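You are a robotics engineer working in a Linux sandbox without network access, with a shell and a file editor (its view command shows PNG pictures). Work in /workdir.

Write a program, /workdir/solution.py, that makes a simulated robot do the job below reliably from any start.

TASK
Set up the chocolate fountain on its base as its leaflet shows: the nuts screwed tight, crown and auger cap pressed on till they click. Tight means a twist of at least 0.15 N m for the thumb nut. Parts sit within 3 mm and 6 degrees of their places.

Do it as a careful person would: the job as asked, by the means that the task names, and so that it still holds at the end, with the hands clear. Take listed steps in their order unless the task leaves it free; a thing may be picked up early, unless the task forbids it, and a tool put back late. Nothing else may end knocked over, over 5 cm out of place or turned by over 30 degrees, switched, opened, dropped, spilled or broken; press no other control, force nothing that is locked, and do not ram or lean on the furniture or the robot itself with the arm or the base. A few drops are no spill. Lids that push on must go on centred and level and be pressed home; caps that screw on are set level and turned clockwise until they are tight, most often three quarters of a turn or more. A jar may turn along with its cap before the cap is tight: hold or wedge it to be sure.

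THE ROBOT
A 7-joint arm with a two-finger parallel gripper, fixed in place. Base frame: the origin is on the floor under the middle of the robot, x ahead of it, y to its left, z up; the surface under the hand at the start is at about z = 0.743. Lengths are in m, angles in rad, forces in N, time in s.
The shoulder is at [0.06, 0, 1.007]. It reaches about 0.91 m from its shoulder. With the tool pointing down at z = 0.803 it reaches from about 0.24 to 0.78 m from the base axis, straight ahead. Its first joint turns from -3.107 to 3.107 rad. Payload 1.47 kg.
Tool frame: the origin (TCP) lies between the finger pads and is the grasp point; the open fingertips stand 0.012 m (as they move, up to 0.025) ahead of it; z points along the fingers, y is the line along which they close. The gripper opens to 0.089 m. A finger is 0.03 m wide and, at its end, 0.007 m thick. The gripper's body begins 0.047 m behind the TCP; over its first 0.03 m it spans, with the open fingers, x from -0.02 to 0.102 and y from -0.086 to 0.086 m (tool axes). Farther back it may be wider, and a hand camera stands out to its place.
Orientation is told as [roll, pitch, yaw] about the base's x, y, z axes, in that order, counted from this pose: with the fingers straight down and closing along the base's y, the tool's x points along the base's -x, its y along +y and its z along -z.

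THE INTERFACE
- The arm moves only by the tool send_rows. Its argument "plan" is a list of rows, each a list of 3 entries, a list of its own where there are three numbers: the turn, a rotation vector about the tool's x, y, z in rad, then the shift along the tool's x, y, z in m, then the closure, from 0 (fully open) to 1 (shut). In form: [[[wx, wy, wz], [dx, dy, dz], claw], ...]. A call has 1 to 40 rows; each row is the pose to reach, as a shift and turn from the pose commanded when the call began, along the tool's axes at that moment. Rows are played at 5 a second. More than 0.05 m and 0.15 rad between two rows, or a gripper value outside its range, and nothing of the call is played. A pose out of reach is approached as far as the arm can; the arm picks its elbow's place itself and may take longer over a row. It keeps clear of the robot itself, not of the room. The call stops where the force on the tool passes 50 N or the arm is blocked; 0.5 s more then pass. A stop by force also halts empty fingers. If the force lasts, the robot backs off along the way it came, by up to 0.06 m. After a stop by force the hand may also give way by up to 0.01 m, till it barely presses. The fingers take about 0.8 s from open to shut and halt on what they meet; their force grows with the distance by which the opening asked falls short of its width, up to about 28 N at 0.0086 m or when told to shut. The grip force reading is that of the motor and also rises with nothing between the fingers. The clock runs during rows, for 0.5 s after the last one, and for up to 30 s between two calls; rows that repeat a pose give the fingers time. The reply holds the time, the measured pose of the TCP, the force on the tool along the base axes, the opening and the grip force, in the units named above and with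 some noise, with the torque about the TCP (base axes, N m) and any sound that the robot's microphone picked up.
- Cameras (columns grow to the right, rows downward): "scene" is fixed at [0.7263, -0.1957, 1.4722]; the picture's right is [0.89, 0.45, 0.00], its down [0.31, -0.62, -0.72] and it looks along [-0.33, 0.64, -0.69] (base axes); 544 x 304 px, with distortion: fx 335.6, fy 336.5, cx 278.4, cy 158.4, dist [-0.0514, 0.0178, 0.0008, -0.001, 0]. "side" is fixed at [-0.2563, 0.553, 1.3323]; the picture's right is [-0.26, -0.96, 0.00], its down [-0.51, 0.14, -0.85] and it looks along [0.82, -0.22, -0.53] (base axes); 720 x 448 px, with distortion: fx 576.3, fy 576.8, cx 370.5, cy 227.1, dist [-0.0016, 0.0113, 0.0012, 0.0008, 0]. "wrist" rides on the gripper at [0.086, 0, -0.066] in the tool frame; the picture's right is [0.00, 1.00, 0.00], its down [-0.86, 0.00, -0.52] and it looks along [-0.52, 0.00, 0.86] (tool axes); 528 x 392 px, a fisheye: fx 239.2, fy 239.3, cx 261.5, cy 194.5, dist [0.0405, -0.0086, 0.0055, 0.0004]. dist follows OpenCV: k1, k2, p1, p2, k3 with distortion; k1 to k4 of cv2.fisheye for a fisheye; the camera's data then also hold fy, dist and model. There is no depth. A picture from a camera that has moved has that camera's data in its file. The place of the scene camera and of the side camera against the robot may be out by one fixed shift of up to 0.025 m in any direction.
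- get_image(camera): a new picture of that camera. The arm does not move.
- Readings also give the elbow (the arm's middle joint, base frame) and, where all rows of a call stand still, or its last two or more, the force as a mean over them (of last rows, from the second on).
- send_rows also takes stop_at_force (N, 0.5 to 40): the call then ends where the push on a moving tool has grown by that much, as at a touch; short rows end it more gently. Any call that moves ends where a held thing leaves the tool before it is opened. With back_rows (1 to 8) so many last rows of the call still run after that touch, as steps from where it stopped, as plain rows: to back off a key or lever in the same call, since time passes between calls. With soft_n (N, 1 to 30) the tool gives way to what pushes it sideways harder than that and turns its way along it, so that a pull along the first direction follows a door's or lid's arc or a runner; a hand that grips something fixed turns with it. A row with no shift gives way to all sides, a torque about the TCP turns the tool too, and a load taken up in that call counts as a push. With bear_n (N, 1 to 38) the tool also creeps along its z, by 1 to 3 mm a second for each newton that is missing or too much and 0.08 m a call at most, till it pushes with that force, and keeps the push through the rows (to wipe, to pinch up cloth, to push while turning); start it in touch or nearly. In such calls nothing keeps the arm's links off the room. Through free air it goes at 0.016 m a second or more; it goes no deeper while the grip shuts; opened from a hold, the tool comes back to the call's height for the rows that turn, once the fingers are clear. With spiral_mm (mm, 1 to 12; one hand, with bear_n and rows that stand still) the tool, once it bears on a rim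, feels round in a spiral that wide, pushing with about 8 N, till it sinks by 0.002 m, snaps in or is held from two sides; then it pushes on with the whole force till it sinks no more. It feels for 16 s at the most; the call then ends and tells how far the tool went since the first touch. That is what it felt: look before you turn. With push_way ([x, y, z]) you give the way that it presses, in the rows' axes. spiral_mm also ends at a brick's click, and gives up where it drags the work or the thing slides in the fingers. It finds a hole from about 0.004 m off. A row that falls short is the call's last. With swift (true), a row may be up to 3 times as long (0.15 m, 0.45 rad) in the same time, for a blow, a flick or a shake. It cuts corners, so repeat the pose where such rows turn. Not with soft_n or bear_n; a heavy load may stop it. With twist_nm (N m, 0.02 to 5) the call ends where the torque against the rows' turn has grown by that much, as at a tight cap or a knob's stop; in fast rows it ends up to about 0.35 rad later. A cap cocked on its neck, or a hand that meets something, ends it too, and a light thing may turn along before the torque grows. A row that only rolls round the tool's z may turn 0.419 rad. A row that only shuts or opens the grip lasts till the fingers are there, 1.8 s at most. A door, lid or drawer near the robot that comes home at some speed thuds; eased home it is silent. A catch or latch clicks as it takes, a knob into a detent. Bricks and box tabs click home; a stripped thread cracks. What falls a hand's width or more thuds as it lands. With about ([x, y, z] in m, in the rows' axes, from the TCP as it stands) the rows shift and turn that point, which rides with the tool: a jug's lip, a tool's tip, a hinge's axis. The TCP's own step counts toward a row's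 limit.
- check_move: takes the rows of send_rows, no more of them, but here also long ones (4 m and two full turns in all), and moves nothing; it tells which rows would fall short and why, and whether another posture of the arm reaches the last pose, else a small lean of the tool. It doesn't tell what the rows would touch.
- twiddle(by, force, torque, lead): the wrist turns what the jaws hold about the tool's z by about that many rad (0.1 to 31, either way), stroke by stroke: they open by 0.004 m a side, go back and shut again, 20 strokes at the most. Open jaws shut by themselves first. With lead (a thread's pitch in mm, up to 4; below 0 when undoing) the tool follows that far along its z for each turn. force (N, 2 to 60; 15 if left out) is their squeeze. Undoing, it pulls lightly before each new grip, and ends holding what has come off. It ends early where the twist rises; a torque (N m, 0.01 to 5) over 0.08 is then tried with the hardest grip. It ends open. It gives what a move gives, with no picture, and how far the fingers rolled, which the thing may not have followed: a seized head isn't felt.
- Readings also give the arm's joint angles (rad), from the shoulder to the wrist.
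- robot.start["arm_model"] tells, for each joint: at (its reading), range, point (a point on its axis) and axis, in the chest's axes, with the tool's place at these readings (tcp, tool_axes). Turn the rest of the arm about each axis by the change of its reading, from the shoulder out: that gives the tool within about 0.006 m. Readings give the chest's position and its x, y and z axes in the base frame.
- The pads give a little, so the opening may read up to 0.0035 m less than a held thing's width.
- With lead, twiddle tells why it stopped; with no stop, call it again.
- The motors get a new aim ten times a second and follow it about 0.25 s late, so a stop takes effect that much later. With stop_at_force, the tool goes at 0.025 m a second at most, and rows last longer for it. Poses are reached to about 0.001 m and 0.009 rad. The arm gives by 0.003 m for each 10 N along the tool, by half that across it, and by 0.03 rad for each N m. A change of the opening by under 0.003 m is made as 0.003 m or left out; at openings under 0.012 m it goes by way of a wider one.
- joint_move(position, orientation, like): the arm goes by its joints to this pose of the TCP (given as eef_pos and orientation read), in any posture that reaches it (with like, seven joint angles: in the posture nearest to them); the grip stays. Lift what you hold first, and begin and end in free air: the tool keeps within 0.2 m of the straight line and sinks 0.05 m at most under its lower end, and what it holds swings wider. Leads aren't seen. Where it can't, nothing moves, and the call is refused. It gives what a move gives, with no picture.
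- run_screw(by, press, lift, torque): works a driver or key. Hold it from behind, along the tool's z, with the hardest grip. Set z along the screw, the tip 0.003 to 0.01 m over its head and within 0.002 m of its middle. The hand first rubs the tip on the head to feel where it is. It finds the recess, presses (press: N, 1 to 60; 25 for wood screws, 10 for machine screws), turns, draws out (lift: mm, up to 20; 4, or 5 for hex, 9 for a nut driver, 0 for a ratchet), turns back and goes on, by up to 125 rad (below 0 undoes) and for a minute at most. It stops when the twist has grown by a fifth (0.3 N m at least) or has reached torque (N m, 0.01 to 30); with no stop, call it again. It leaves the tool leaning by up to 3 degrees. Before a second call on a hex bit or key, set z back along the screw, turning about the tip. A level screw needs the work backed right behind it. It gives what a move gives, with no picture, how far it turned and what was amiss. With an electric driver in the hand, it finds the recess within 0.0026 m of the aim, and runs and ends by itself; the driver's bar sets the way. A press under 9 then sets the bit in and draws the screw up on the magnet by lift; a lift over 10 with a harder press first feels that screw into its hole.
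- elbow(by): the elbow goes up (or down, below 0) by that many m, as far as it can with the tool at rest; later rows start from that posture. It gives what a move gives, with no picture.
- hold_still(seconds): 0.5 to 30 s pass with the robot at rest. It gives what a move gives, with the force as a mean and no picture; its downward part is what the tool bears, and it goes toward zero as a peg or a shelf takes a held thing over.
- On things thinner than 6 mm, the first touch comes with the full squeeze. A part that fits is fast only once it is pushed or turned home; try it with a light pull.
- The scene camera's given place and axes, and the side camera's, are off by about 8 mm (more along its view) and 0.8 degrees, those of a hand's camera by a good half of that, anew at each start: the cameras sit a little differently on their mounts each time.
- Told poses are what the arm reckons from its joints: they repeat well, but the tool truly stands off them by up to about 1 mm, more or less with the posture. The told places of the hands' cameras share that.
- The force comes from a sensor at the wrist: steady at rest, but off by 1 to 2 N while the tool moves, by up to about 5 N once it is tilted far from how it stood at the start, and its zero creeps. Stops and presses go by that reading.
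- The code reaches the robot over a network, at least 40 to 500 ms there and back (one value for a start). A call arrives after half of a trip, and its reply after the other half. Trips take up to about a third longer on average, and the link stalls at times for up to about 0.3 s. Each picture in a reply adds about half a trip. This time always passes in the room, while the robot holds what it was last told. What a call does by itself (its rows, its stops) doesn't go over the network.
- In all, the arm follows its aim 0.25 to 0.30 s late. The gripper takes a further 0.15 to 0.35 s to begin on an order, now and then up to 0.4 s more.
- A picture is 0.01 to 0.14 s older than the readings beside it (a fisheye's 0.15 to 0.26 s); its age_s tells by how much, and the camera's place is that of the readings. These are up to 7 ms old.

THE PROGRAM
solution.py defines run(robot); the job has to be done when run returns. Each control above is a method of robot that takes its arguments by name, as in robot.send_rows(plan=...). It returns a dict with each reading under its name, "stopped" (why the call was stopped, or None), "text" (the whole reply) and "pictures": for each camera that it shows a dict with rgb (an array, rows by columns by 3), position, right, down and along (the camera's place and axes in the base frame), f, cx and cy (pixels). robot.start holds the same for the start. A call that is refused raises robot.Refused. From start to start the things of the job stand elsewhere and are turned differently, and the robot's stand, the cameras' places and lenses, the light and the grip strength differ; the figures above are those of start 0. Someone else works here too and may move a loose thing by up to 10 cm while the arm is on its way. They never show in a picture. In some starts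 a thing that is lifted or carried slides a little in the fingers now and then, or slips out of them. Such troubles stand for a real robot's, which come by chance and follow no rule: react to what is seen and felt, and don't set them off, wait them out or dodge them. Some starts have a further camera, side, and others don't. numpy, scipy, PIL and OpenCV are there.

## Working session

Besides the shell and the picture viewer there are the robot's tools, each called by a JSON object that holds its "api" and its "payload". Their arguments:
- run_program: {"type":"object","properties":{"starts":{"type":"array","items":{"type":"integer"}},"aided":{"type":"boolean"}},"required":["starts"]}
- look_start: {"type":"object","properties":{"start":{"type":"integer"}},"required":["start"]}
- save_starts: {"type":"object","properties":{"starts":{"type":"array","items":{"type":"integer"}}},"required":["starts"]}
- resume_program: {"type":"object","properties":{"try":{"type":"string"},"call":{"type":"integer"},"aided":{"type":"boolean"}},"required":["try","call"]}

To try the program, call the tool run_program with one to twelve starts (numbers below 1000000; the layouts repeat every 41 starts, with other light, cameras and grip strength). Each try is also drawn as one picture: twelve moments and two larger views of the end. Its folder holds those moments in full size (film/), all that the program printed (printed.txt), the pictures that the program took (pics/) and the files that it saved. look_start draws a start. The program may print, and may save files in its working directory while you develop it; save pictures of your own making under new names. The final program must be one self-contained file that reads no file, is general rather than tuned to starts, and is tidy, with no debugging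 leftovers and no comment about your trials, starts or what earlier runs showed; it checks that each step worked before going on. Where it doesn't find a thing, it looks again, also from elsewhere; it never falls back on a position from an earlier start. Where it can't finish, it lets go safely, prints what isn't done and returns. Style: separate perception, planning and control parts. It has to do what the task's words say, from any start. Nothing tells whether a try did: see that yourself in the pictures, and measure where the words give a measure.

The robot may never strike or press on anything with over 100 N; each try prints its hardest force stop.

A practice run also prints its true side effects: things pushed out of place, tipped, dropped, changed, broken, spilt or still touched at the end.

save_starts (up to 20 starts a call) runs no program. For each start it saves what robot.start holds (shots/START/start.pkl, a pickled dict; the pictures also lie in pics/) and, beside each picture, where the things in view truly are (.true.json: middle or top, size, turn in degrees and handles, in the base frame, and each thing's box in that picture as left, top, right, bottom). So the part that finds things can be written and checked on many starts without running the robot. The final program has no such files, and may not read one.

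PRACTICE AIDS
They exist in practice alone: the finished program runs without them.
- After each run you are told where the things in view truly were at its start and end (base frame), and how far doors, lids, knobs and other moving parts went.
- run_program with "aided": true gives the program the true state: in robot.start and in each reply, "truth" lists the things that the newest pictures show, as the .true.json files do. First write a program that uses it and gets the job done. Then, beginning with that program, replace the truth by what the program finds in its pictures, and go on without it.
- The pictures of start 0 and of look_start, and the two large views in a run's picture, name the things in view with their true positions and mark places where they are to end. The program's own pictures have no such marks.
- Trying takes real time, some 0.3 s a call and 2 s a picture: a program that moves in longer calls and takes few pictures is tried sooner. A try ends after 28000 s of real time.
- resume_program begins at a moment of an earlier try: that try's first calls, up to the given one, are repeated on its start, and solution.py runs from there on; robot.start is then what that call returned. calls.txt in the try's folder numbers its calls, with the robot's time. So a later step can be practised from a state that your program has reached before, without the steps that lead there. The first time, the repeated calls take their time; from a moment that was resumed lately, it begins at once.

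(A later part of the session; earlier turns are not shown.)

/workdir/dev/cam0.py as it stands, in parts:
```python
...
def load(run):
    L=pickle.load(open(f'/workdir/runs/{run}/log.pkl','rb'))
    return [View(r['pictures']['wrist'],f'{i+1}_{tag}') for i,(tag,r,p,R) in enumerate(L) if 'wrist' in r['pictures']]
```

```bash
cd /workdir && ls && ls dev dev/exp dev/src && cat dev/exp/head.py
```

```text
dev
mont.py
pics
runs
shots
solution.py
start0
tmp
up.py
dev:
base0.py
cal0.py
cam0.py
circ0.py
exp
fing0.py
kin0.py
src
t1.py
t2.py
t3.py
t4.py

dev/exp:
e1.py
e10.py
e11.py
e12.py
e13.py
e14.py
e2.py
e3.py
e4.py
e5.py
e6.py
e7.py
e8.py
e9.py
head.py

dev/src:
import numpy as np, cv2, pickle, time
from scipy.spatial.transform import Rotation as Rot
np.set_printoptions(suppress=True,linewidth=200,precision=4)
DOWN=np.diag([1.,-1,-1]); UP=np.array([0,0,1.]); SH=np.array([0.06,0,1.007])
def rot(v): return Rot.from_rotvec(v).as_matrix()
def rz(a): return rot([0,0,a])
def att(h,lean=0.): return rz(h)@DOWN@rot([0,lean,0])
def wrap(a): return (a+np.pi)%(2*np.pi)-np.pi
def azim(p): return np.arctan2(p[1],p[0]-0.06)
def tipz(w):
    s=0.035465-(0.0889-w)/2
    return 0.0121+np.sqrt(0.055**2-s*s)-0.042039
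def dirv(h): return np.array([np.cos(h),np.sin(h),0.])
class Arm:
    def __init__(s,robot):
        s.r=robot; s.n=0; s.log=[]; s.calls=[]; s.truth=robot.start.get('truth')
        rep=robot.start
        if 'eef_pos' not in rep: rep=robot.hold_still(seconds=0.5)
        s.take(rep); s.sync(); s.claw=0. if s.w>0.085 else (1. if rep['grip_force']>15 else 1-s.w/0.0888)
    def sync(s): s.cp,s.cR=s.p.copy(),s.R.copy()
    def take(s,rep):
        s.rep=rep; s.p=np.array(rep['eef_pos']); s.R=Rot.from_euler('xyz',rep['orientation']).as_matrix()@np.diag([-1.,1,-1]); s.w=rep['gripper_width']; s.F=np.array(rep['wrist_force']); s.T=np.array(rep['torque'])
        return rep
    def show(s,tag=''):
        r=s.rep; extra=[l for l in r['text'].split('\n') if not l.startswith(('time_s','eef_pos','orientation','wrist_force','torque','gripper_w','grip_force','joint','elbow','chest','truth'))]
        print(f"{s.n} {tag} t={r['time_s']} p={r['eef_pos']} o={r['orientation']} F={r['wrist_force']} T={r['torque']} w={s.w} g={r['grip_force']}",(r['stopped'] or '')[:60],' | '.join(e for e in extra if not e.startswith(('stopped','mean')))[:300])
    def send(s,poses,tag='',claw=None,free=True,**kw):
        if claw is not None: s.claw=claw
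        while poses:
            now,poses=poses[:40],poses[40:]
            plan=[[[float(x) for x in Rot.from_matrix(s.cR.T@R).as_rotvec()],[float(x) for x in s.cR.T@(p-s.cp)],float(s.claw)] for p,R in now]
            s.take(s.r.send_rows(plan=plan,**kw)); s.n+=1
            s.cp,s.cR=now[-1][0].copy(),now[-1][1].copy(); s.calls.append((s.cp.copy(),s.cR.copy(),kw,{k:v for k,v in s.rep.items() if k!='truth'})); pickle.dump(s.calls,open('calls.pkl','wb'))
            if s.rep['stopped'] or (free and np.linalg.norm(s.p-s.cp)>0.003) or 'bear_n' in kw or 'soft_n' in kw: s.sync(); break
        if tag is not None: s.show(tag)
        return s.rep
    def line(s,p0,R0,p,R,step=0.04,turn=0.12):
        p=np.array(p,float); w=Rot.from_matrix(R0.T@R).as_rotvec()
        n=int(max(1,np.ceil(np.linalg.norm(p-p0)/step),np.ceil(np.linalg.norm(w)/turn)))
        return [(p0+(p-p0)*k/n,R0@rot(w*k/n)) for k in range(1,n+1)]
    def move(s,p,R=None,tag='',claw=None,step=0.04,turn=0.12,hold=0,**kw):
        L=s.line(s.cp,s.cR,p,s.cR if R is None else R,step,turn)
        return s.send(L+[L[-1]]*hold,tag,claw,**kw)
    def hl(s):
        y=s.cR[:,1]; h=np.arctan2(y[0],-y[1]); z=s.cR[:,2]
        return h,np.arctan2(z@dirv(h),-z[2])
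    def travel(s,p,h,lean=0.,zs=0.98,tag='travel',claw=None,hold=2):
        p=np.array(p,float); h0,l0=s.hl(); a=s.cp.copy(); a[2]=max(a[2],zs); b=p.copy(); b[2]=max(p[2],zs)
        L=s.line(s.cp,s.cR,a,s.cR)
        r0=-s.rep['joint angles'][6]; r0=r0+wrap(h0-azim(a)-r0); r1=wrap(h-azim(b)); h0=azim(a)+r0; h1=azim(b)+r1
        n=int(max(1,np.ceil(np.linalg.norm(b-a)/0.04),np.ceil(np.hypot(h1-h0,lean-l0)/0.13)))
        L+=[(a+(b-a)*k/n,att(h0+(h1-h0)*k/n,l0+(lean-l0)*k/n)) for k in range(1,n+1)]
        L+=s.line(b,L[-1][1],p,L[-1][1],0.03)
        return s.send(L+[L[-1]]*hold,tag,claw)
    def grip(s,w,tag='grip',rows=2): return s.send([(s.cp,s.cR)]*rows,tag,float(np.clip(1-w/0.0888,0,1)),free=False)
    def still(s,t=0.5,tag='still'): s.take(s.r.hold_still(seconds=t)); s.n+=1; s.show(tag)
    def snap(s,tag,cam='wrist',names=()):
        rep=s.r.get_image(camera=cam); s.n+=1
        s.log.append((tag,rep,s.p.copy(),s.R.copy(),s.w)); s.truth=rep.get('truth',s.truth)
        cv2.imwrite(f'x_{len(s.log):03d}_{tag}.png',rep['pictures'][cam]['rgb'][...,::-1]); pickle.dump(s.log,open('log.pkl','wb'))
        for t in s.truth or []:
            if any(n in t['name'] for n in names): print('     ',t['name'],t['centre'],t['yaw'],t['tilt'],t['foot_top_z'])
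        return rep
    def find(s,name): return [t for t in s.truth if name in t['name']]
```

```bash
cd /workdir && cat dev/cam0.py dev/fing0.py dev/circ0.py dev/kin0.py dev/t2.py
```

```text
import numpy as np, cv2, pickle
from scipy.spatial.transform import Rotation as Rot
from scipy.optimize import least_squares
class View:
    def __init__(s,pic,tag=''):
        s.tag=tag; s.rgb=pic['rgb']; s.p0=np.array(pic['position'],float)
        R=np.c_[pic['right'],pic['down'],pic['along']]; u,_,vt=np.linalg.svd(R); s.R0=u@vt
        s.f=np.array([pic['f'],pic['fy']]); s.c=np.array([pic['cx'],pic['cy']]); s.k=np.array(pic['dist'])
        s.set(np.zeros(6))
    def set(s,x):
        s.p=s.p0+s.R0@x[:3]; s.R=s.R0@Rot.from_rotvec(x[3:6]).as_matrix()
    def proj(s,P):
        q=(np.asarray(P)-s.p)@s.R; r=np.hypot(q[...,0],q[...,1])+1e-12; t=np.arctan2(r,q[...,2]); t2=t*t; k=s.k
        d=t*(1+t2*(k[0]+t2*(k[1]+t2*(k[2]+t2*k[3]))))
        return q[...,:2]*(d/r)[...,None]*s.f+s.c
    def cray(s,uv):
        m=(np.asarray(uv,float)-s.c)/s.f; d=np.hypot(m[...,0],m[...,1])+1e-12; t=d.copy(); k=s.k
        for _ in range(8):
            t2=t*t; t=d/(1+t2*(k[0]+t2*(k[1]+t2*(k[2]+t2*k[3]))))
        return np.concatenate([m*(np.sin(t)/d)[...,None],np.cos(t)[...,None]],-1)
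    def ray(s,uv): return s.cray(uv)@s.R.T
    def onz(s,uv,z):
        r=s.ray(uv); return s.p+r*((z-s.p[2])/r[...,2])[...,None]
    def sample(s,P,im=None):
        uv=s.proj(P).astype(np.float32)
        return cv2.remap(s.rgb if im is None else im,uv[...,0],uv[...,1],cv2.INTER_CUBIC)
    def ortho(s,c,z,half,res):
        g=np.arange(-half,half+res/2,res); X,Y=np.meshgrid(c[0]+g,c[1]-g)
        return s.sample(np.stack([X,Y,np.full_like(X,z)],-1))
def load(run):
    L=pickle.load(open(f'/workdir/runs/{run}/log.pkl','rb'))
    return [View(r['pictures']['wrist'],f'{i+1}_{tag}') for i,(tag,r,p,R) in enumerate(L) if 'wrist' in r['pictures']]
import sys; sys.path.insert(0,'/workdir/dev')
from cam0 import *
from scipy.ndimage import gaussian_filter1d
R0=np.diag([-1.,1,-1])
GAM=[1.0]
def tipz(w):
    s=0.035465-(0.0889-w)/2
    return 0.0121+np.sqrt(0.055**2-s*s)-0.042039
def toolview(pic,p,R):
    v=View(pic); v.p0=np.array([0.0864,0,-0.0669]); a=np.arcsin(0.51693); v.R0=np.array([[0,-np.cos(a),-np.sin(a)],[1,0,0],[0,-np.sin(a),np.cos(a)]]); v.set(np.zeros(6)); return v
def model(m,w):
    # m: pad half width, pad tip back, plate half width, plate thickness, tip corner back, palm x, palm z, pad face offset
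    g=w/2+m[7]; t=tipz(w); P=[];T=[];N=[];K=[]
    def line(a,b,n,out,k):
        a=np.array(a);b=np.array(b)
        for u in np.linspace(0,1,n): P.append(a+(b-a)*u); T.append((b-a)/np.linalg.norm(b-a)); N.append(out); K.append(k)
    for s in (-1,1):
        if w>0.03:
            line([-0.010,s*g,t-m[1]],[0.010,s*g,t-m[1]],12,[0,-s,1],0)
            line([-m[0],s*g,t-0.006],[-m[0],s*g,t-0.034],14,[-1,-s,0],1)
        line([m[2],s*(g+m[3]),t-0.004],[m[2],s*(g+m[3]),t-0.012],8,[1,s,0],2)
        line([0.015,s*(g+0.0032),t-m[4]],[0.015,s*(g+0.0055),t-m[4]],3,[1,0,1],3)
    line([m[5],-0.016,m[6]],[m[5],0.016,m[6]],16,[0,0,1],4)
    return np.array(P),np.array(T),np.array(N,float),np.array(K)
def find(v,P,T,N,K,reach):
    uv=v.proj(P); t=v.proj(P+1e-4*T)-uv; t/=np.linalg.norm(t,axis=1)[:,None]; n=np.c_[t[:,1],-t[:,0]]
    n*=np.sign(((v.proj(P+1e-4*N)-uv)*n).sum(1))[:,None]
    s=np.arange(-reach-2,reach+2.01,0.25); im=(255*(v.rgb/255.)**GAM[0]).astype(np.float32)
    pr=0
    for k in (-0.7,0,0.7):
        q=(uv[:,None]+s[None,:,None]*n[:,None]+k*t[:,None]).astype(np.float32)
        pr=pr+cv2.remap(im,q[...,0],q[...,1],cv2.INTER_CUBIC)/3
    d=gaussian_filter1d(pr,2.5,axis=1,order=1)*4
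    g=np.where((K==4)[:,None],np.linalg.norm(d,axis=2)/1.7,d.mean(2))
    g[:,:8]=-99; g[:,-8:]=-99
    i=np.clip(g.argmax(1),9,len(s)-10); r=np.arange(len(P)); a,b,c=g[r,i-1],g[r,i],g[r,i+1]
    off=s[i]+0.25*np.clip(0.5*(a-c)/(a-2*b+c-1e-9),-1,1)
    return uv+off[:,None]*n,n,(b>3)&(b>=a)&(b>=c)
m0=np.array([0.015,0.001,0.016,0.007,0.0,0.020,-0.047,0.0])
def fit(views,m,x=np.zeros(7),reaches=(12,12,6,3,2,2)):
    for reach in reaches:
        obs=[]
        for v,w in views:
            v.set(x); P,T,N,K=model(m,w); e,n,ok=find(v,P,T,N,K,reach); obs.append((v,w,P,e,n,ok,K))
        def f(x):
            o=[]
            for v,w,P,e,n,ok,K in obs:
                v.set(x); o.append((((v.proj(P)-e)*n).sum(1)+x[6]*(K<4))[ok])
            return np.r_[np.concatenate(o),x[:3]/0.004*.2,x[3:6]/0.008*.2,x[6]]
        x=least_squares(f,x,loss='cauchy',f_scale=reach/8,x_scale=[1e-3]*6+[.3]).x
    return x,obs,f(x)
from fing0 import *
np.set_printoptions(suppress=True,linewidth=200)
PC=np.array([0.0864,0,-0.0669]); _a=np.arcsin(0.51693); RC=np.array([[0,-np.cos(_a),-np.sin(_a)],[1,0,0],[0,-np.sin(_a),np.cos(_a)]])
def free(uv):
    x,y=uv[...,0],uv[...,1]
    return (np.hypot(x-261,y-194)<255)&(y>4)&(y<350)&(x>4)&(x<523)&~((y>232)&((x<188)|(x>343)))
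def edges(v,P,T,reach,thr=2.5,gam=1.5):
    uv=v.proj(P); t=v.proj(P+1e-4*T)-uv; t/=np.linalg.norm(t,axis=1)[:,None]; n=np.c_[t[:,1],-t[:,0]]
    s=np.arange(-reach-2,reach+2.01,0.25); im=(255*(v.rgb/255.)**gam).astype(np.float32); pr=0
    for k in (-1.5,-0.75,0,0.75,1.5):
        q=(uv[:,None]+s[None,:,None]*n[:,None]+k*t[:,None]).astype(np.float32)
        pr=pr+cv2.remap(im,q[...,0],q[...,1],cv2.INTER_CUBIC)/5
    g=np.linalg.norm(gaussian_filter1d(pr,2.5,axis=1,order=1)*4,axis=2)/1.7
    h=g.copy(); h[:,:8]=-99; h[:,-8:]=-99
    i=h.argmax(1); r=np.arange(len(P)); a,b,c=g[r,i-1],g[r,i],g[r,i+1]
    off=s[i]+0.25*np.clip(0.5*(a-c)/(a-2*b+c-1e-9),-1,1)
    return uv+off[:,None]*n,n,(b>thr)&(b>=a)&(b>=c)&free(uv)
def ring(r,z,n=120):
    a=np.arange(n)*2*np.pi/n
    return np.c_[r*np.cos(a),r*np.sin(a),np.full(n,z)],np.c_[-np.sin(a),np.cos(a),0*a]
def polar(v,c,z,r0,r1,n=360,res=0.0001):
    a=np.arange(n)*2*np.pi/n; r=np.arange(r0,r1,res)
    return v.sample(np.stack([c[0]+r[:,None]*np.cos(a),c[1]+r[:,None]*np.sin(a),np.full((len(r),n),z)],-1))
def draw(v,P,s=3,box=None,im=None,col=(0,255,0)):
    if im is None: im=cv2.resize(v.rgb[...,::-1],None,fx=s,fy=s,interpolation=cv2.INTER_CUBIC)
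    for u in (v.proj(P) if P.shape[1]==3 else P): cv2.circle(im,tuple(np.int32(((u+.5)*s-.5)*16)),14,col,-1,cv2.LINE_AA,4)
    return im
import numpy as np,pickle,glob
from scipy.spatial.transform import Rotation as Rot
from scipy.optimize import least_squares
np.set_printoptions(suppress=True,linewidth=200,precision=4)
def fk(m,q,chest):
    R=np.eye(3); t=np.zeros(3); A=[];P=[]
    for i in range(7):
        a=R@np.array(m['axis'][i]); p=R@np.array(m['point'][i])+t; A.append(a);P.append(p)
        Q=Rot.from_rotvec(a/np.linalg.norm(a)*(q[i]-m['at'][i])).as_matrix(); R=Q@R; t=Q@(t-p)+p
    return R@np.array(m['tcp'])+t+chest,R@np.array(m['tool_axes']).T,np.array(A),np.array(P)+chest
if __name__=='__main__':
    s=pickle.load(open('/workdir/shots/7/start.pkl','rb')); m=s['arm_model']; ch=np.array(s['chest position'])
    p,R,A,P=fk(m,np.zeros(7),ch); print(p,R,A,P,sep='\n')
    rows=[]
    for f,rng in (('019_start7',None),('020_start7',None),('016_start7',None),('012_start7',None)):
        for cp,cR,kw,r in pickle.load(open(f'/workdir/runs/{f}/calls.pkl','rb')):
            q=np.array(r['joint angles']); p,R,A,P=fk(m,q,ch); pm=np.array(r['eef_pos']); Rm=Rot.from_euler('xyz',r['orientation']).as_matrix()@np.diag([-1.,1,-1])
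            J=np.r_[np.cross(A,p-P).T,A.T]; w=np.r_[r['wrist_force'],r['torque']]
            d=np.r_[pm-cp,Rot.from_matrix(Rm@cR.T).as_rotvec()]
            if abs(w[2])>4 and not r['stopped'] and not (f=='020_start7' and r['time_s']<575): rows.append((J,w,d,f,r['time_s'],p-pm))
    def res(c): return np.concatenate([(J@(c*(J.T@w))-d)/np.r_[[.0005]*3,[.003]*3] for J,w,d,*_ in rows])
    o=least_squares(res,np.ones(7)*1e-3,loss='soft_l1',x_scale=1e-3); print(o.x*1e3,np.std(res(o.x)))
    for J,w,d,f,t,e in rows[::4]: print(f,t,w,d*1e3,(J@(o.x*(J.T@w))-d)*1e3,e*1e3)
from circ0 import *
from scipy.ndimage import maximum_filter
x=np.load('/workdir/tmp/q_006_start0.npy')[:6]
V=load('005_start0')[5:]+load('006_start0')[:19]+load('004_start0')
for v in V:
    v.set(x); im=cv2.GaussianBlur((v.rgb/255.).astype(np.float32)**0.8,(0,0),0.5)
    v.gx=cv2.Sobel(im,cv2.CV_32F,1,0)/8; v.gy=cv2.Sobel(im,cv2.CV_32F,0,1)/8
def score(Vs,c,r,z,n=48):
    a=np.arange(n)*2*np.pi/n; r=np.asarray(r).ravel()[:,None]; z=np.asarray(z).ravel()[:,None]; c=np.asarray(c).reshape(-1,2)
    P=np.stack(np.broadcast_arrays(c[:,:1]+r*np.cos(a),c[:,1:]+r*np.sin(a),z+0*a),-1); T=np.c_[-np.sin(a),np.cos(a),0*a]; S=0;W=0
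    for v in Vs:
        uv=v.proj(P); t=v.proj(P+1e-4*T)-uv; t/=np.linalg.norm(t,axis=-1,keepdims=True); u=uv.astype(np.float32)
        gx=cv2.remap(v.gx,u[...,0],u[...,1],cv2.INTER_LINEAR); gy=cv2.remap(v.gy,u[...,0],u[...,1],cv2.INTER_LINEAR)
        g=np.linalg.norm(gx*t[...,1:]-gy*t[...,:1],axis=-1)-np.linalg.norm(gx*t[...,:1]+gy*t[...,1:],axis=-1)
        w=1/np.linalg.norm(v.p-P.mean((0,1)))**3
        S=S+w*(np.tanh(g/0.12)*free(uv)).mean(1); W+=w
    return S/W
if __name__=='__main__':
  ims=[]
  for name,c,r0,z0,rmax,zr in [('seal',(.325,.567),.011,.753,.016,(.738,.762)),('nut',(.369,.546),.011,.759,.016,(.738,.766)),('cap',(.316,.31),.013,.771,.018,(.738,.778)),('crown',(.369,.379),.028,.765,.034,(.738,.775)),('t4',(.435,.287),.0205,.77,.04,(.738,.778)),('t3',(.584,.27),.023,.77,.048,(.738,.778)),('t2',(.508,.165),.0255,.77,.056,(.738,.778)),('t1',(.712,.314),.028,.77,.066,(.738,.778)),('screen',(.258,.471),.0695,.767,.076,(.738,.778)),('tower',(.427,.649),.0175,.901,.035,(.74,.91)),('auger',(.38,.497),.004,.905,.018,(.86,.912)),('base',(.5362,.4488),.0708,.815,.1,(.805,.85))]:
    c=np.array(c); C=np.r_[c,z0]
    Vs=sorted([v for v in V if free(v.proj(C))],key=lambda v:np.linalg.norm(v.p-C))[:8]
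    best=None
    g=np.arange(-.0025,.0026,.00025); G=np.stack(np.meshgrid(g,g,np.arange(-.003,.0031,.0005)),-1).reshape(-1,3)
    s=score(Vs,c+G[:,:2],r0+G[:,2],z0+0*G[:,0]); c=c+G[s.argmax(),:2]
    r=np.arange(.001,rmax,.00025); z=np.arange(zr[1],zr[0],-.0005); R,Z=np.meshgrid(r,z)
    S=np.concatenate([score(Vs,c,a,b) for a,b in zip(np.array_split(R.ravel(),8),np.array_split(Z.ravel(),8))]).reshape(R.shape)
    pk=np.argwhere((S==maximum_filter(S,(9,7)))&(S>0.12)); pk=sorted(pk,key=lambda p:-S[tuple(p)])[:12]
    print(name,np.round(c,4),[(round(R[tuple(p)]*1000,1),round((Z[tuple(p)]-(.743 if name!='base' else .815))*1000,1),round(S[tuple(p)],2)) for p in pk])
```

View /workdir/start0/pics/000_wrist.png

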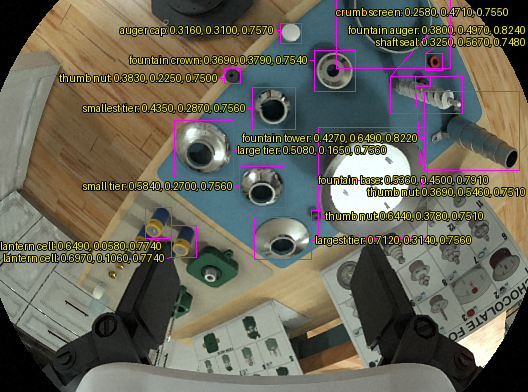

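View /workdir/start0/pics/000_scene.png

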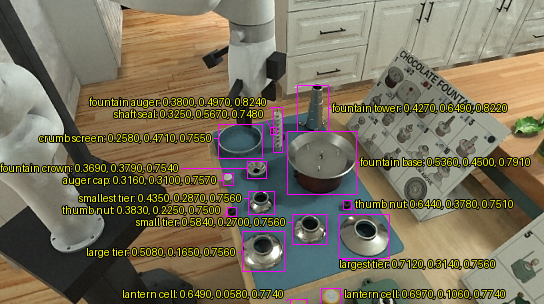

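```bash
cd /workdir && ls shots/0 shots/0/pics && python3 -c "
import json,pickle
t=json.load(open('shots/0/pics/000_scene.true.json')) if __import__('os').path.exists('shots/0/pics/000_scene.true.json') else None
print(json.dumps(t)[:3500])
s=pickle.load(open('shots/0/start.pkl','rb')); print(s.keys()); print(s['arm_model']); print({k:(v if k!='rgb' else v.shape) for k,v in s['pictures']['scene'].items()})
"; cat dev/exp/e12.py | head -80
```

```text
shots/0:
pics
start.pkl

shots/0/pics:
000_scene.json
000_scene.png
000_scene.true.json
000_side.json
000_side.png
000_side.true.json
000_wrist.json
000_wrist.png
000_wrist.true.json
{"time_s": 0.0, "things": [{"name": "fountain base", "centre": [0.536, 0.45, 0.791], "size": [0.188, 0.188, 0.097], "yaw": -47.0, "tilt": 0, "foot_top_z": [0.743, 0.84], "box": [287, 131, 356, 194]}, {"name": "shaft seal", "centre": [0.325, 0.567, 0.748], "size": [0.022, 0.022, 0.01], "yaw": 16.0, "tilt": 0, "foot_top_z": [0.743, 0.753], "box": [270, 127, 276, 134]}, {"name": "fountain auger", "centre": [0.38, 0.497, 0.824], "size": [0.026, 0.026, 0.162], "yaw": -45.0, "tilt": 0, "foot_top_z": [0.743, 0.905], "box": [273, 107, 282, 152]}, {"name": "fountain tower", "centre": [0.427, 0.649, 0.822], "size": [0.107, 0.094, 0.158], "yaw": 94.0, "tilt": 0, "foot_top_z": [0.743, 0.901], "box": [297, 85, 328, 131]}, {"name": "crumb screen", "centre": [0.258, 0.471, 0.755], "size": [0.139, 0.139, 0.024], "yaw": -44.0, "tilt": 0, "foot_top_z": [0.743, 0.767], "box": [218, 124, 262, 158]}, {"name": "largest tier", "centre": [0.712, 0.314, 0.756], "size": [0.122, 0.122, 0.027], "yaw": -47.0, "tilt": 0, "foot_top_z": [0.743, 0.77], "box": [339, 214, 389, 258]}, {"name": "large tier", "centre": [0.508, 0.165, 0.756], "size": [0.104, 0.104, 0.027], "yaw": -120.0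, "tilt": 0, "foot_top_z": [0.743, 0.77], "box": [242, 231, 284, 271]}, {"name": "small tier", "centre": [0.584, 0.27, 0.756], "size": [0.086, 0.086, 0.027], "yaw": -42.0, "tilt": 0, "foot_top_z": [0.743, 0.77], "box": [292, 214, 326, 244]}, {"name": "smallest tier", "centre": [0.435, 0.287, 0.756], "size": [0.07, 0.07, 0.027], "yaw": -23.0, "tilt": 0, "foot_top_z": [0.743, 0.77], "box": [248, 191, 274, 214]}, {"name": "thumb nut", "centre": [0.369, 0.546, 0.751], "size": [0.022, 0.022, 0.016], "yaw": 115.0, "tilt": 0, "foot_top_z": [0.743, 0.759]}, {"name": "thumb nut", "centre": [0.644, 0.378, 0.751], "size": [0.022, 0.022, 0.016], "yaw": 31.0, "tilt": 0, "foot_top_z": [0.743, 0.759], "box": [343, 200, 351, 209]}, {"name": "thumb nut", "centre": [0.383, 0.225, 0.75], "size": [0.022, 0.022, 0.016], "yaw": 119.0, "tilt": 17, "foot_top_z": [0.738, 0.761], "box": [227, 207, 236, 216]}, {"name": "fountain crown", "centre": [0.369, 0.379, 0.754], "size": [0.056, 0.056, 0.022], "yaw": 96.0, "tilt": 0, "foot_top_z": [0.743, 0.765], "box": [247, 161, 266, 178]}, {"name": "auger cap", "centre": [0.316, 0.31, 0.757], "size": [0.026, 0.026, 0.028], "yaw": -53.0, "tilt": 0, "foot_top_z": [0.743, 0.771], "box": [223, 173, 233, 185]}, {"name": "lantern cell", "centre": [0.649, 0.058, 0.774], "size": [0.033, 0.033, 0.061], "yaw": -45.0, "tilt": 0, "foot_top_z": [0.743, 0.804], "box": [290, 299, 307, 322]}, {"name": "lantern cell", "centre": [0.697, 0.106, 0.774], "size": [0.033, 0.033, 0.061], "yaw": -45.0, "tilt": 0, "foot_top_z": [0.743, 0.804], "box": [321, 288, 340, 316]}]}
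dict_keys(['stopped', 'text', 'time_s', 'eef_pos', 'orientation', 'wrist_force', 'torque', 'gripper_width', 'grip_force', 'joint angles', 'elbow', 'chest position', 'chest axes', 'pictures', 'arm_model'])
{'at': [0.60022, -0.01047, 0.01187, 1.7565, -0.00052, 1.39696, -2.52881], 'range': [[-3.05433, 3.05433], [-2.02458, 2.05949], [-3.05433, 3.05433], [-0.05236, 3.15905], [-3.05433, 3.05433], [-1.65806, 3.10669], [-3.05433, 3.05433]], 'point': [[0.06, 0.0, 0.0], [0.06, 0.0, 0.0], [0.0574, -0.0017, 0.293], [0.1004, 0.0284, 0.2935], [0.3875, 0.23, 0.3101], [0.3875, 0.23, 0.3101], [0.4496, 0.2735, 0.213]], 'axis': [[0.0, 0.0, 1.0], [-0.5649, 0.8252, 0.0], [-0.0087, -0.006, 0.9999], [-0.5746, 0.8184, -0.0001], [0.8059, 0.5658, -0.1743], [-0.5747, 0.8184, -0.0007], [-0.0007, -0.0013, -1.0]], 'slides': [False, False, False, False, False, False, False], 'tcp': [0.4495, 0.2733, 0.0632], 'tool_axes': [[-1.0, 0.0005, 0.0007], [0.0005, 1.0, -0.0013], [-0.0007, -0.0013, -1.0]]}
{'position': array([ 0.7263, -0.1957,  1.4722]), 'right': array([0.8917, 0.4526, 0.    ]), 'down': array([ 0.3143, -0.6193, -0.7195]), 'along': array([-0.3257,  0.6416, -0.6945]), 'f': 335.6, 'cx': 278.4, 'cy': 158.4, 'fy': 336.5, 'dist': array([-0.0514,  0.0178,  0.0008, -0.001 ,  0.    ]), 'model': 'radial', 'age_s': 0.035, 'rgb': (304, 544, 3)}
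def gp(lean,w,depth): return np.array([-0.015*np.sign(lean),0,tipz(w)])+depth*np.array([np.sin(lean),0,-np.cos(lean)])
def run(robot):
    a=Arm(robot); B=np.array([0.5502,-0.1072,0.815]); o=azim(B)
    S=np.array([0.354,0.107,0.743]); lean=np.radians(45); g=gp(lean,0.003,0.008); side=1
    def wall(C,h,z): return C+0.068*side*dirv(h+np.pi/2)+z*UP-att(h,lean)@g
    h=azim(S)+np.radians(-100)
    a.travel(wall(S,h,0.020),h,lean,zs=1.0,claw=0.8); print(a.rep['joint angles']); a.snap('scr'); a.grip(0); a.snap('scr',names=['screen'])
    h=o+np.radians(60)
    a.travel(wall(B,h,0.020+0.19),h,lean,zs=1.03); a.snap('scr',names=['screen']); print(a.rep['joint angles'])
    a.move(wall(B,h,0.020+0.03),step=0.01,hold=2,stop_at_force=5); a.snap('scr',names=['screen'])
    a.move(wall(B,h,0.020-0.004),step=0.003,hold=2,stop_at_force=4,free=False); a.snap('scr',names=['screen']); a.grip(0.010); a.move(a.cp+0.03*UP,step=0.01); a.move(a.cp+0.17*UP); a.snap('scr',names=['screen'])
    lean=np.radians(55)
    for name,c,w,top in (('largest tier',(0.638,-0.314),0.0556,0.058),('large tier',(0.353,-0.343),0.051,0.086),('small tier',(0.488,-0.281),0.0464,0.114),('smallest tier',(0.356,-0.191),0.042,0.142)):
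        C=np.array([c[0],c[1],0.743]); g=gp(lean,w,0.004); h=azim(C)+np.radians(0 if name=='largest tier' else -70 if name!='smallest tier' else -50)
        if name=='small tier': h=azim(C)+np.radians(-20)
        a.travel(C+0.0235*UP-att(h,lean)@g,h,lean,zs=1.05,claw=1-(w+0.016)/0.0888); print(a.rep['joint angles']); a.snap('t'); a.grip(0); a.snap('t',names=[name])
        h=o+np.radians(-40); R=att(h,lean)
        a.travel(B+(0.0235+0.18)*UP-R@g,h,lean,zs=1.05,hold=3); a.snap('t',names=[name]); print(a.rep['joint angles'])
        a.move(B+(top-0.0035-0.006)*UP-R@g,step=0.005,hold=2,stop_at_force=5,free=False); print('collar top',(a.p+a.R@g)[2]+0.0035-0.815)
        a.snap('t',names=[name]); a.grip(w+0.014); a.move(a.cp+0.02*UP,step=0.01); a.move(a.cp+(0.2-top)*UP,hold=1); a.snap('t',names=[name])
```

```bash
cd /workdir && cat > dev/t5.py <<'E'
import sys; sys.path.insert(0,'dev')
from cam0 import *
import json,glob
np.set_printoptions(suppress=True,linewidth=220,precision=3)
def truth(n):
    T={}
    for f in glob.glob(f'shots/{n}/pics/*.true.json'):
        for t in json.load(open(f))['things']: T[(t['name'],tuple(t['centre']))]=t
    return list(T.values())
if __name__=='__main__':
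  names={}
  for n in range(30):
    s=pickle.load(open(f'shots/{n}/start.pkl','rb')); T=truth(n)
    b=[t for t in T if t['name']=='fountain base'][0]; y=np.radians(b['yaw']); R=np.array([[np.cos(y),-np.sin(y)],[np.sin(y),np.cos(y)]])
    loc=lambda p:(np.array(p[:2])-b['centre'][:2])@R
    job=[t for t in T if any(k in t['name'] for k in('fountain','tier','nut','seal','auger','crumb'))]
    L=np.array([loc(t['centre']) for t in job])
    oth=[t for t in T if t not in job]
    for t in oth: names.setdefault(t['name'],[]).append(np.r_[loc(t['centre']),t['foot_top_z'][1],max(t['size'][:2])])
    print(n,len(job),'yaw',b['yaw'],'hand',loc(s['eef_pos']),s['eef_pos'],s['orientation'][2],'sh',loc([.06,0]),'range',L.min(0),L.max(0),list(s['pictures']))
  for k,v in names.items(): v=np.array(v); print(k,len(v),v.min(0),v.max(0), 'nearest',np.abs(v[:,0]).min())
E
python3 dev/t5.py
```

```text
0 14 yaw -47.0 hand [ 0.07  -0.184] [0.4496, 0.2732, 1.0703] 0.0 sh [ 0.004 -0.655] range [-0.229 -0.265] [0.219 0.056] ['scene', 'wrist', 'side']
1 14 yaw -47.0 hand [-0.289 -0.327] [0.1735, 0.3796, 1.0289] 0.0 sh [-0.089 -0.669] range [-0.294 -0.232] [0.245 0.094] ['scene', 'wrist', 'side']
2 14 yaw 46.0 hand [-0.175  0.23 ] [0.2192, 0.4606, 1.0668] 0.007 sh [-0.617  0.024] range [-0.306 -0.258] [0.004 0.227] ['scene', 'wrist', 'side']
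3 14 yaw -90.0 hand [ 0.121 -0.137] [0.4134, -0.3384, 1.0454] 0.002 sh [-0.217 -0.49 ] range [-0.26  -0.272] [0.226 0.09 ] ['scene', 'wrist', 'side']
4 14 yaw -90.0 hand [ 0.127 -0.151] [0.3989, -0.2343, 1.0398] 0.0 sh [-0.107 -0.49 ] range [-0.244 -0.244] [0.228 0.094] ['scene', 'wrist', 'side']
5 14 yaw -45.0 hand [-0.006 -0.264] [0.3442, 0.2016, 1.1137] -0.001 sh [-0.064 -0.607] range [-0.236 -0.261] [0.252 0.076] ['scene', 'wrist', 'side']
6 14 yaw -45.0 hand [ 0.018 -0.218] [0.4301, 0.252, 1.0345] 0.0 sh [-0.065 -0.658] range [-0.245 -0.272] [0.257 0.065] ['scene', 'wrist', 'side']
7 14 yaw -90.0 hand [-0.217 -0.175] [0.3753, 0.1103, 1.1165] 0.003 sh [-0.107 -0.49 ] range [-0.214 -0.264] [0.26  0.088] ['scene', 'wrist', 'side']
8 14 yaw -90.0 hand [ 0.11  -0.172] [0.3779, -0.2674, 1.1209] 0.0 sh [-0.157 -0.49 ] range [-0.227 -0.272] [0.24  0.023] ['scene', 'wrist', 'side']
9 14 yaw -90.0 hand [ 0.005 -0.174] [0.3763, -0.2119, 1.0927] 0.0 sh [-0.207 -0.49 ] range [-0.241 -0.273] [0.272 0.024] ['scene', 'wrist', 'side']
10 14 yaw -44.0 hand [-0.137 -0.174] [0.4289, 0.3192, 1.0475] 0.002 sh [-0.181 -0.66 ] range [-0.261 -0.279] [0.228 0.075] ['scene', 'wrist', 'side']
11 14 yaw -45.0 hand [-0.191 -0.17 ] [0.4219, 0.3277, 1.0672] 0.0 sh [-0.215 -0.658] range [-0.305 -0.233] [0.26  0.058] ['scene', 'wrist', 'side']
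12 14 yaw -45.0 hand [ 0.127 -0.384] [0.4249, 0.0227, 1.084] 0.0 sh [-0.115 -0.658] range [-0.233 -0.255] [0.221 0.084] ['scene', 'wrist', 'side']
13 14 yaw -45.0 hand [-0.219 -0.258] [0.1631, 0.3214, 1.0762] 0.0 sh [-0.064 -0.558] range [-0.235 -0.206] [0.251 0.085] ['scene', 'wrist', 'side']
14 14 yaw -45.0 hand [-0.15  -0.247] [0.2536, 0.3864, 1.1129] 0.0 sh [-0.014 -0.658] range [-0.284 -0.274] [0.242 0.096] ['scene', 'wrist', 'side']
15 14 yaw -47.0 hand [-0.018 -0.212] [0.4021, 0.2294, 1.0744] 0.002 sh [-0.083 -0.618] range [-0.195 -0.281] [0.253 0.038] ['scene', 'wrist', 'side']
16 14 yaw -43.0 hand [-0.121 -0.247] [0.3878, 0.252, 1.0818] 0.0 sh [-0.189 -0.655] range [-0.225 -0.282] [0.244 0.011] ['scene', 'wrist', 'side']
17 14 yaw -45.0 hand [-0.291 -0.336] [0.163, 0.352, 1.059] 0.0 sh [-0.115 -0.658] range [-0.259 -0.274] [0.267 0.074] ['scene', 'wrist', 'side']
18 14 yaw -43.0 hand [-0.205 -0.184] [0.2612, 0.3273, 1.0443] 0.0 sh [-0.129 -0.561] range [-0.223 -0.251] [0.234 0.029] ['scene', 'wrist', 'side']
19 14 yaw -92.0 hand [ 0.054 -0.177] [0.4375, -0.3064, 1.0347] 0.0 sh [-0.239 -0.565] range [-0.201 -0.328] [0.243 0.001] ['scene', 'wrist', 'side']
20 14 yaw -92.0 hand [-0.177 -0.103] [0.455, 0.085, 1.0277] -0.004 sh [-0.078 -0.495] range [-0.227 -0.275] [0.273 0.088] ['scene', 'wrist', 'side']
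21 14 yaw -174.0 hand [0.208 0.096] [0.411, -0.1715, 1.0344] 0.002 sh [ 0.539 -0.111] range [ 0.    -0.192] [0.34  0.261] ['scene', 'wrist', 'side']
22 14 yaw -47.0 hand [ 0.064 -0.211] [0.4519, 0.0985, 1.0485] 0.0 sh [-0.132 -0.565] range [-0.216 -0.274] [0.256 0.072] ['scene', 'wrist', 'side']
23 14 yaw -45.0 hand [-0.087 -0.228] [0.3486, 0.3196, 1.115] -0.002 sh [-0.065 -0.658] range [-0.218 -0.274] [0.244 0.081] ['scene', 'wrist', 'side']
24 14 yaw -45.0 hand [-0.097 -0.185] [0.4064, 0.3218, 1.0731] 0.0 sh [-0.115 -0.658] range [-0.211 -0.271] [0.24  0.092] ['scene', 'wrist', 'side']
25 14 yaw -43.0 hand [ 0.118 -0.354] [0.3889, 0.0451, 1.0981] -0.002 sh [-0.091 -0.612] range [-0.232 -0.268] [0.249 0.021] ['scene', 'wrist', 'side']
26 14 yaw -45.0 hand [-0.049 -0.211] [0.3517, 0.1984, 1.1153] 0.0 sh [-0.115 -0.557] range [-0.223 -0.25 ] [0.236 0.117] ['scene', 'wrist', 'side']
27 14 yaw -46.0 hand [-0.142 -0.147] [0.2675, 0.3906, 1.0392] -0.004 sh [-0.006 -0.567] range [-0.21  -0.276] [0.238 0.064] ['scene', 'wrist', 'side']
28 14 yaw -90.0 hand [ 0.152 -0.166] [0.3836, -0.2585, 1.1051] 0.0 sh [-0.107 -0.49 ] range [-0.254 -0.272] [0.236 0.056] ['scene', 'wrist', 'side']
29 14 yaw -45.0 hand [ 0.133 -0.396] [0.4198, 0.0099, 1.1211] 0.0 sh [-0.115 -0.658] range [-0.278 -0.263] [0.236 0.076] ['scene', 'wrist', 'side']
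lantern cell 21 [ 0.232 -0.253  0.804  0.033] [0.381 0.392 0.804 0.033] nearest 0.2322339439127806
```

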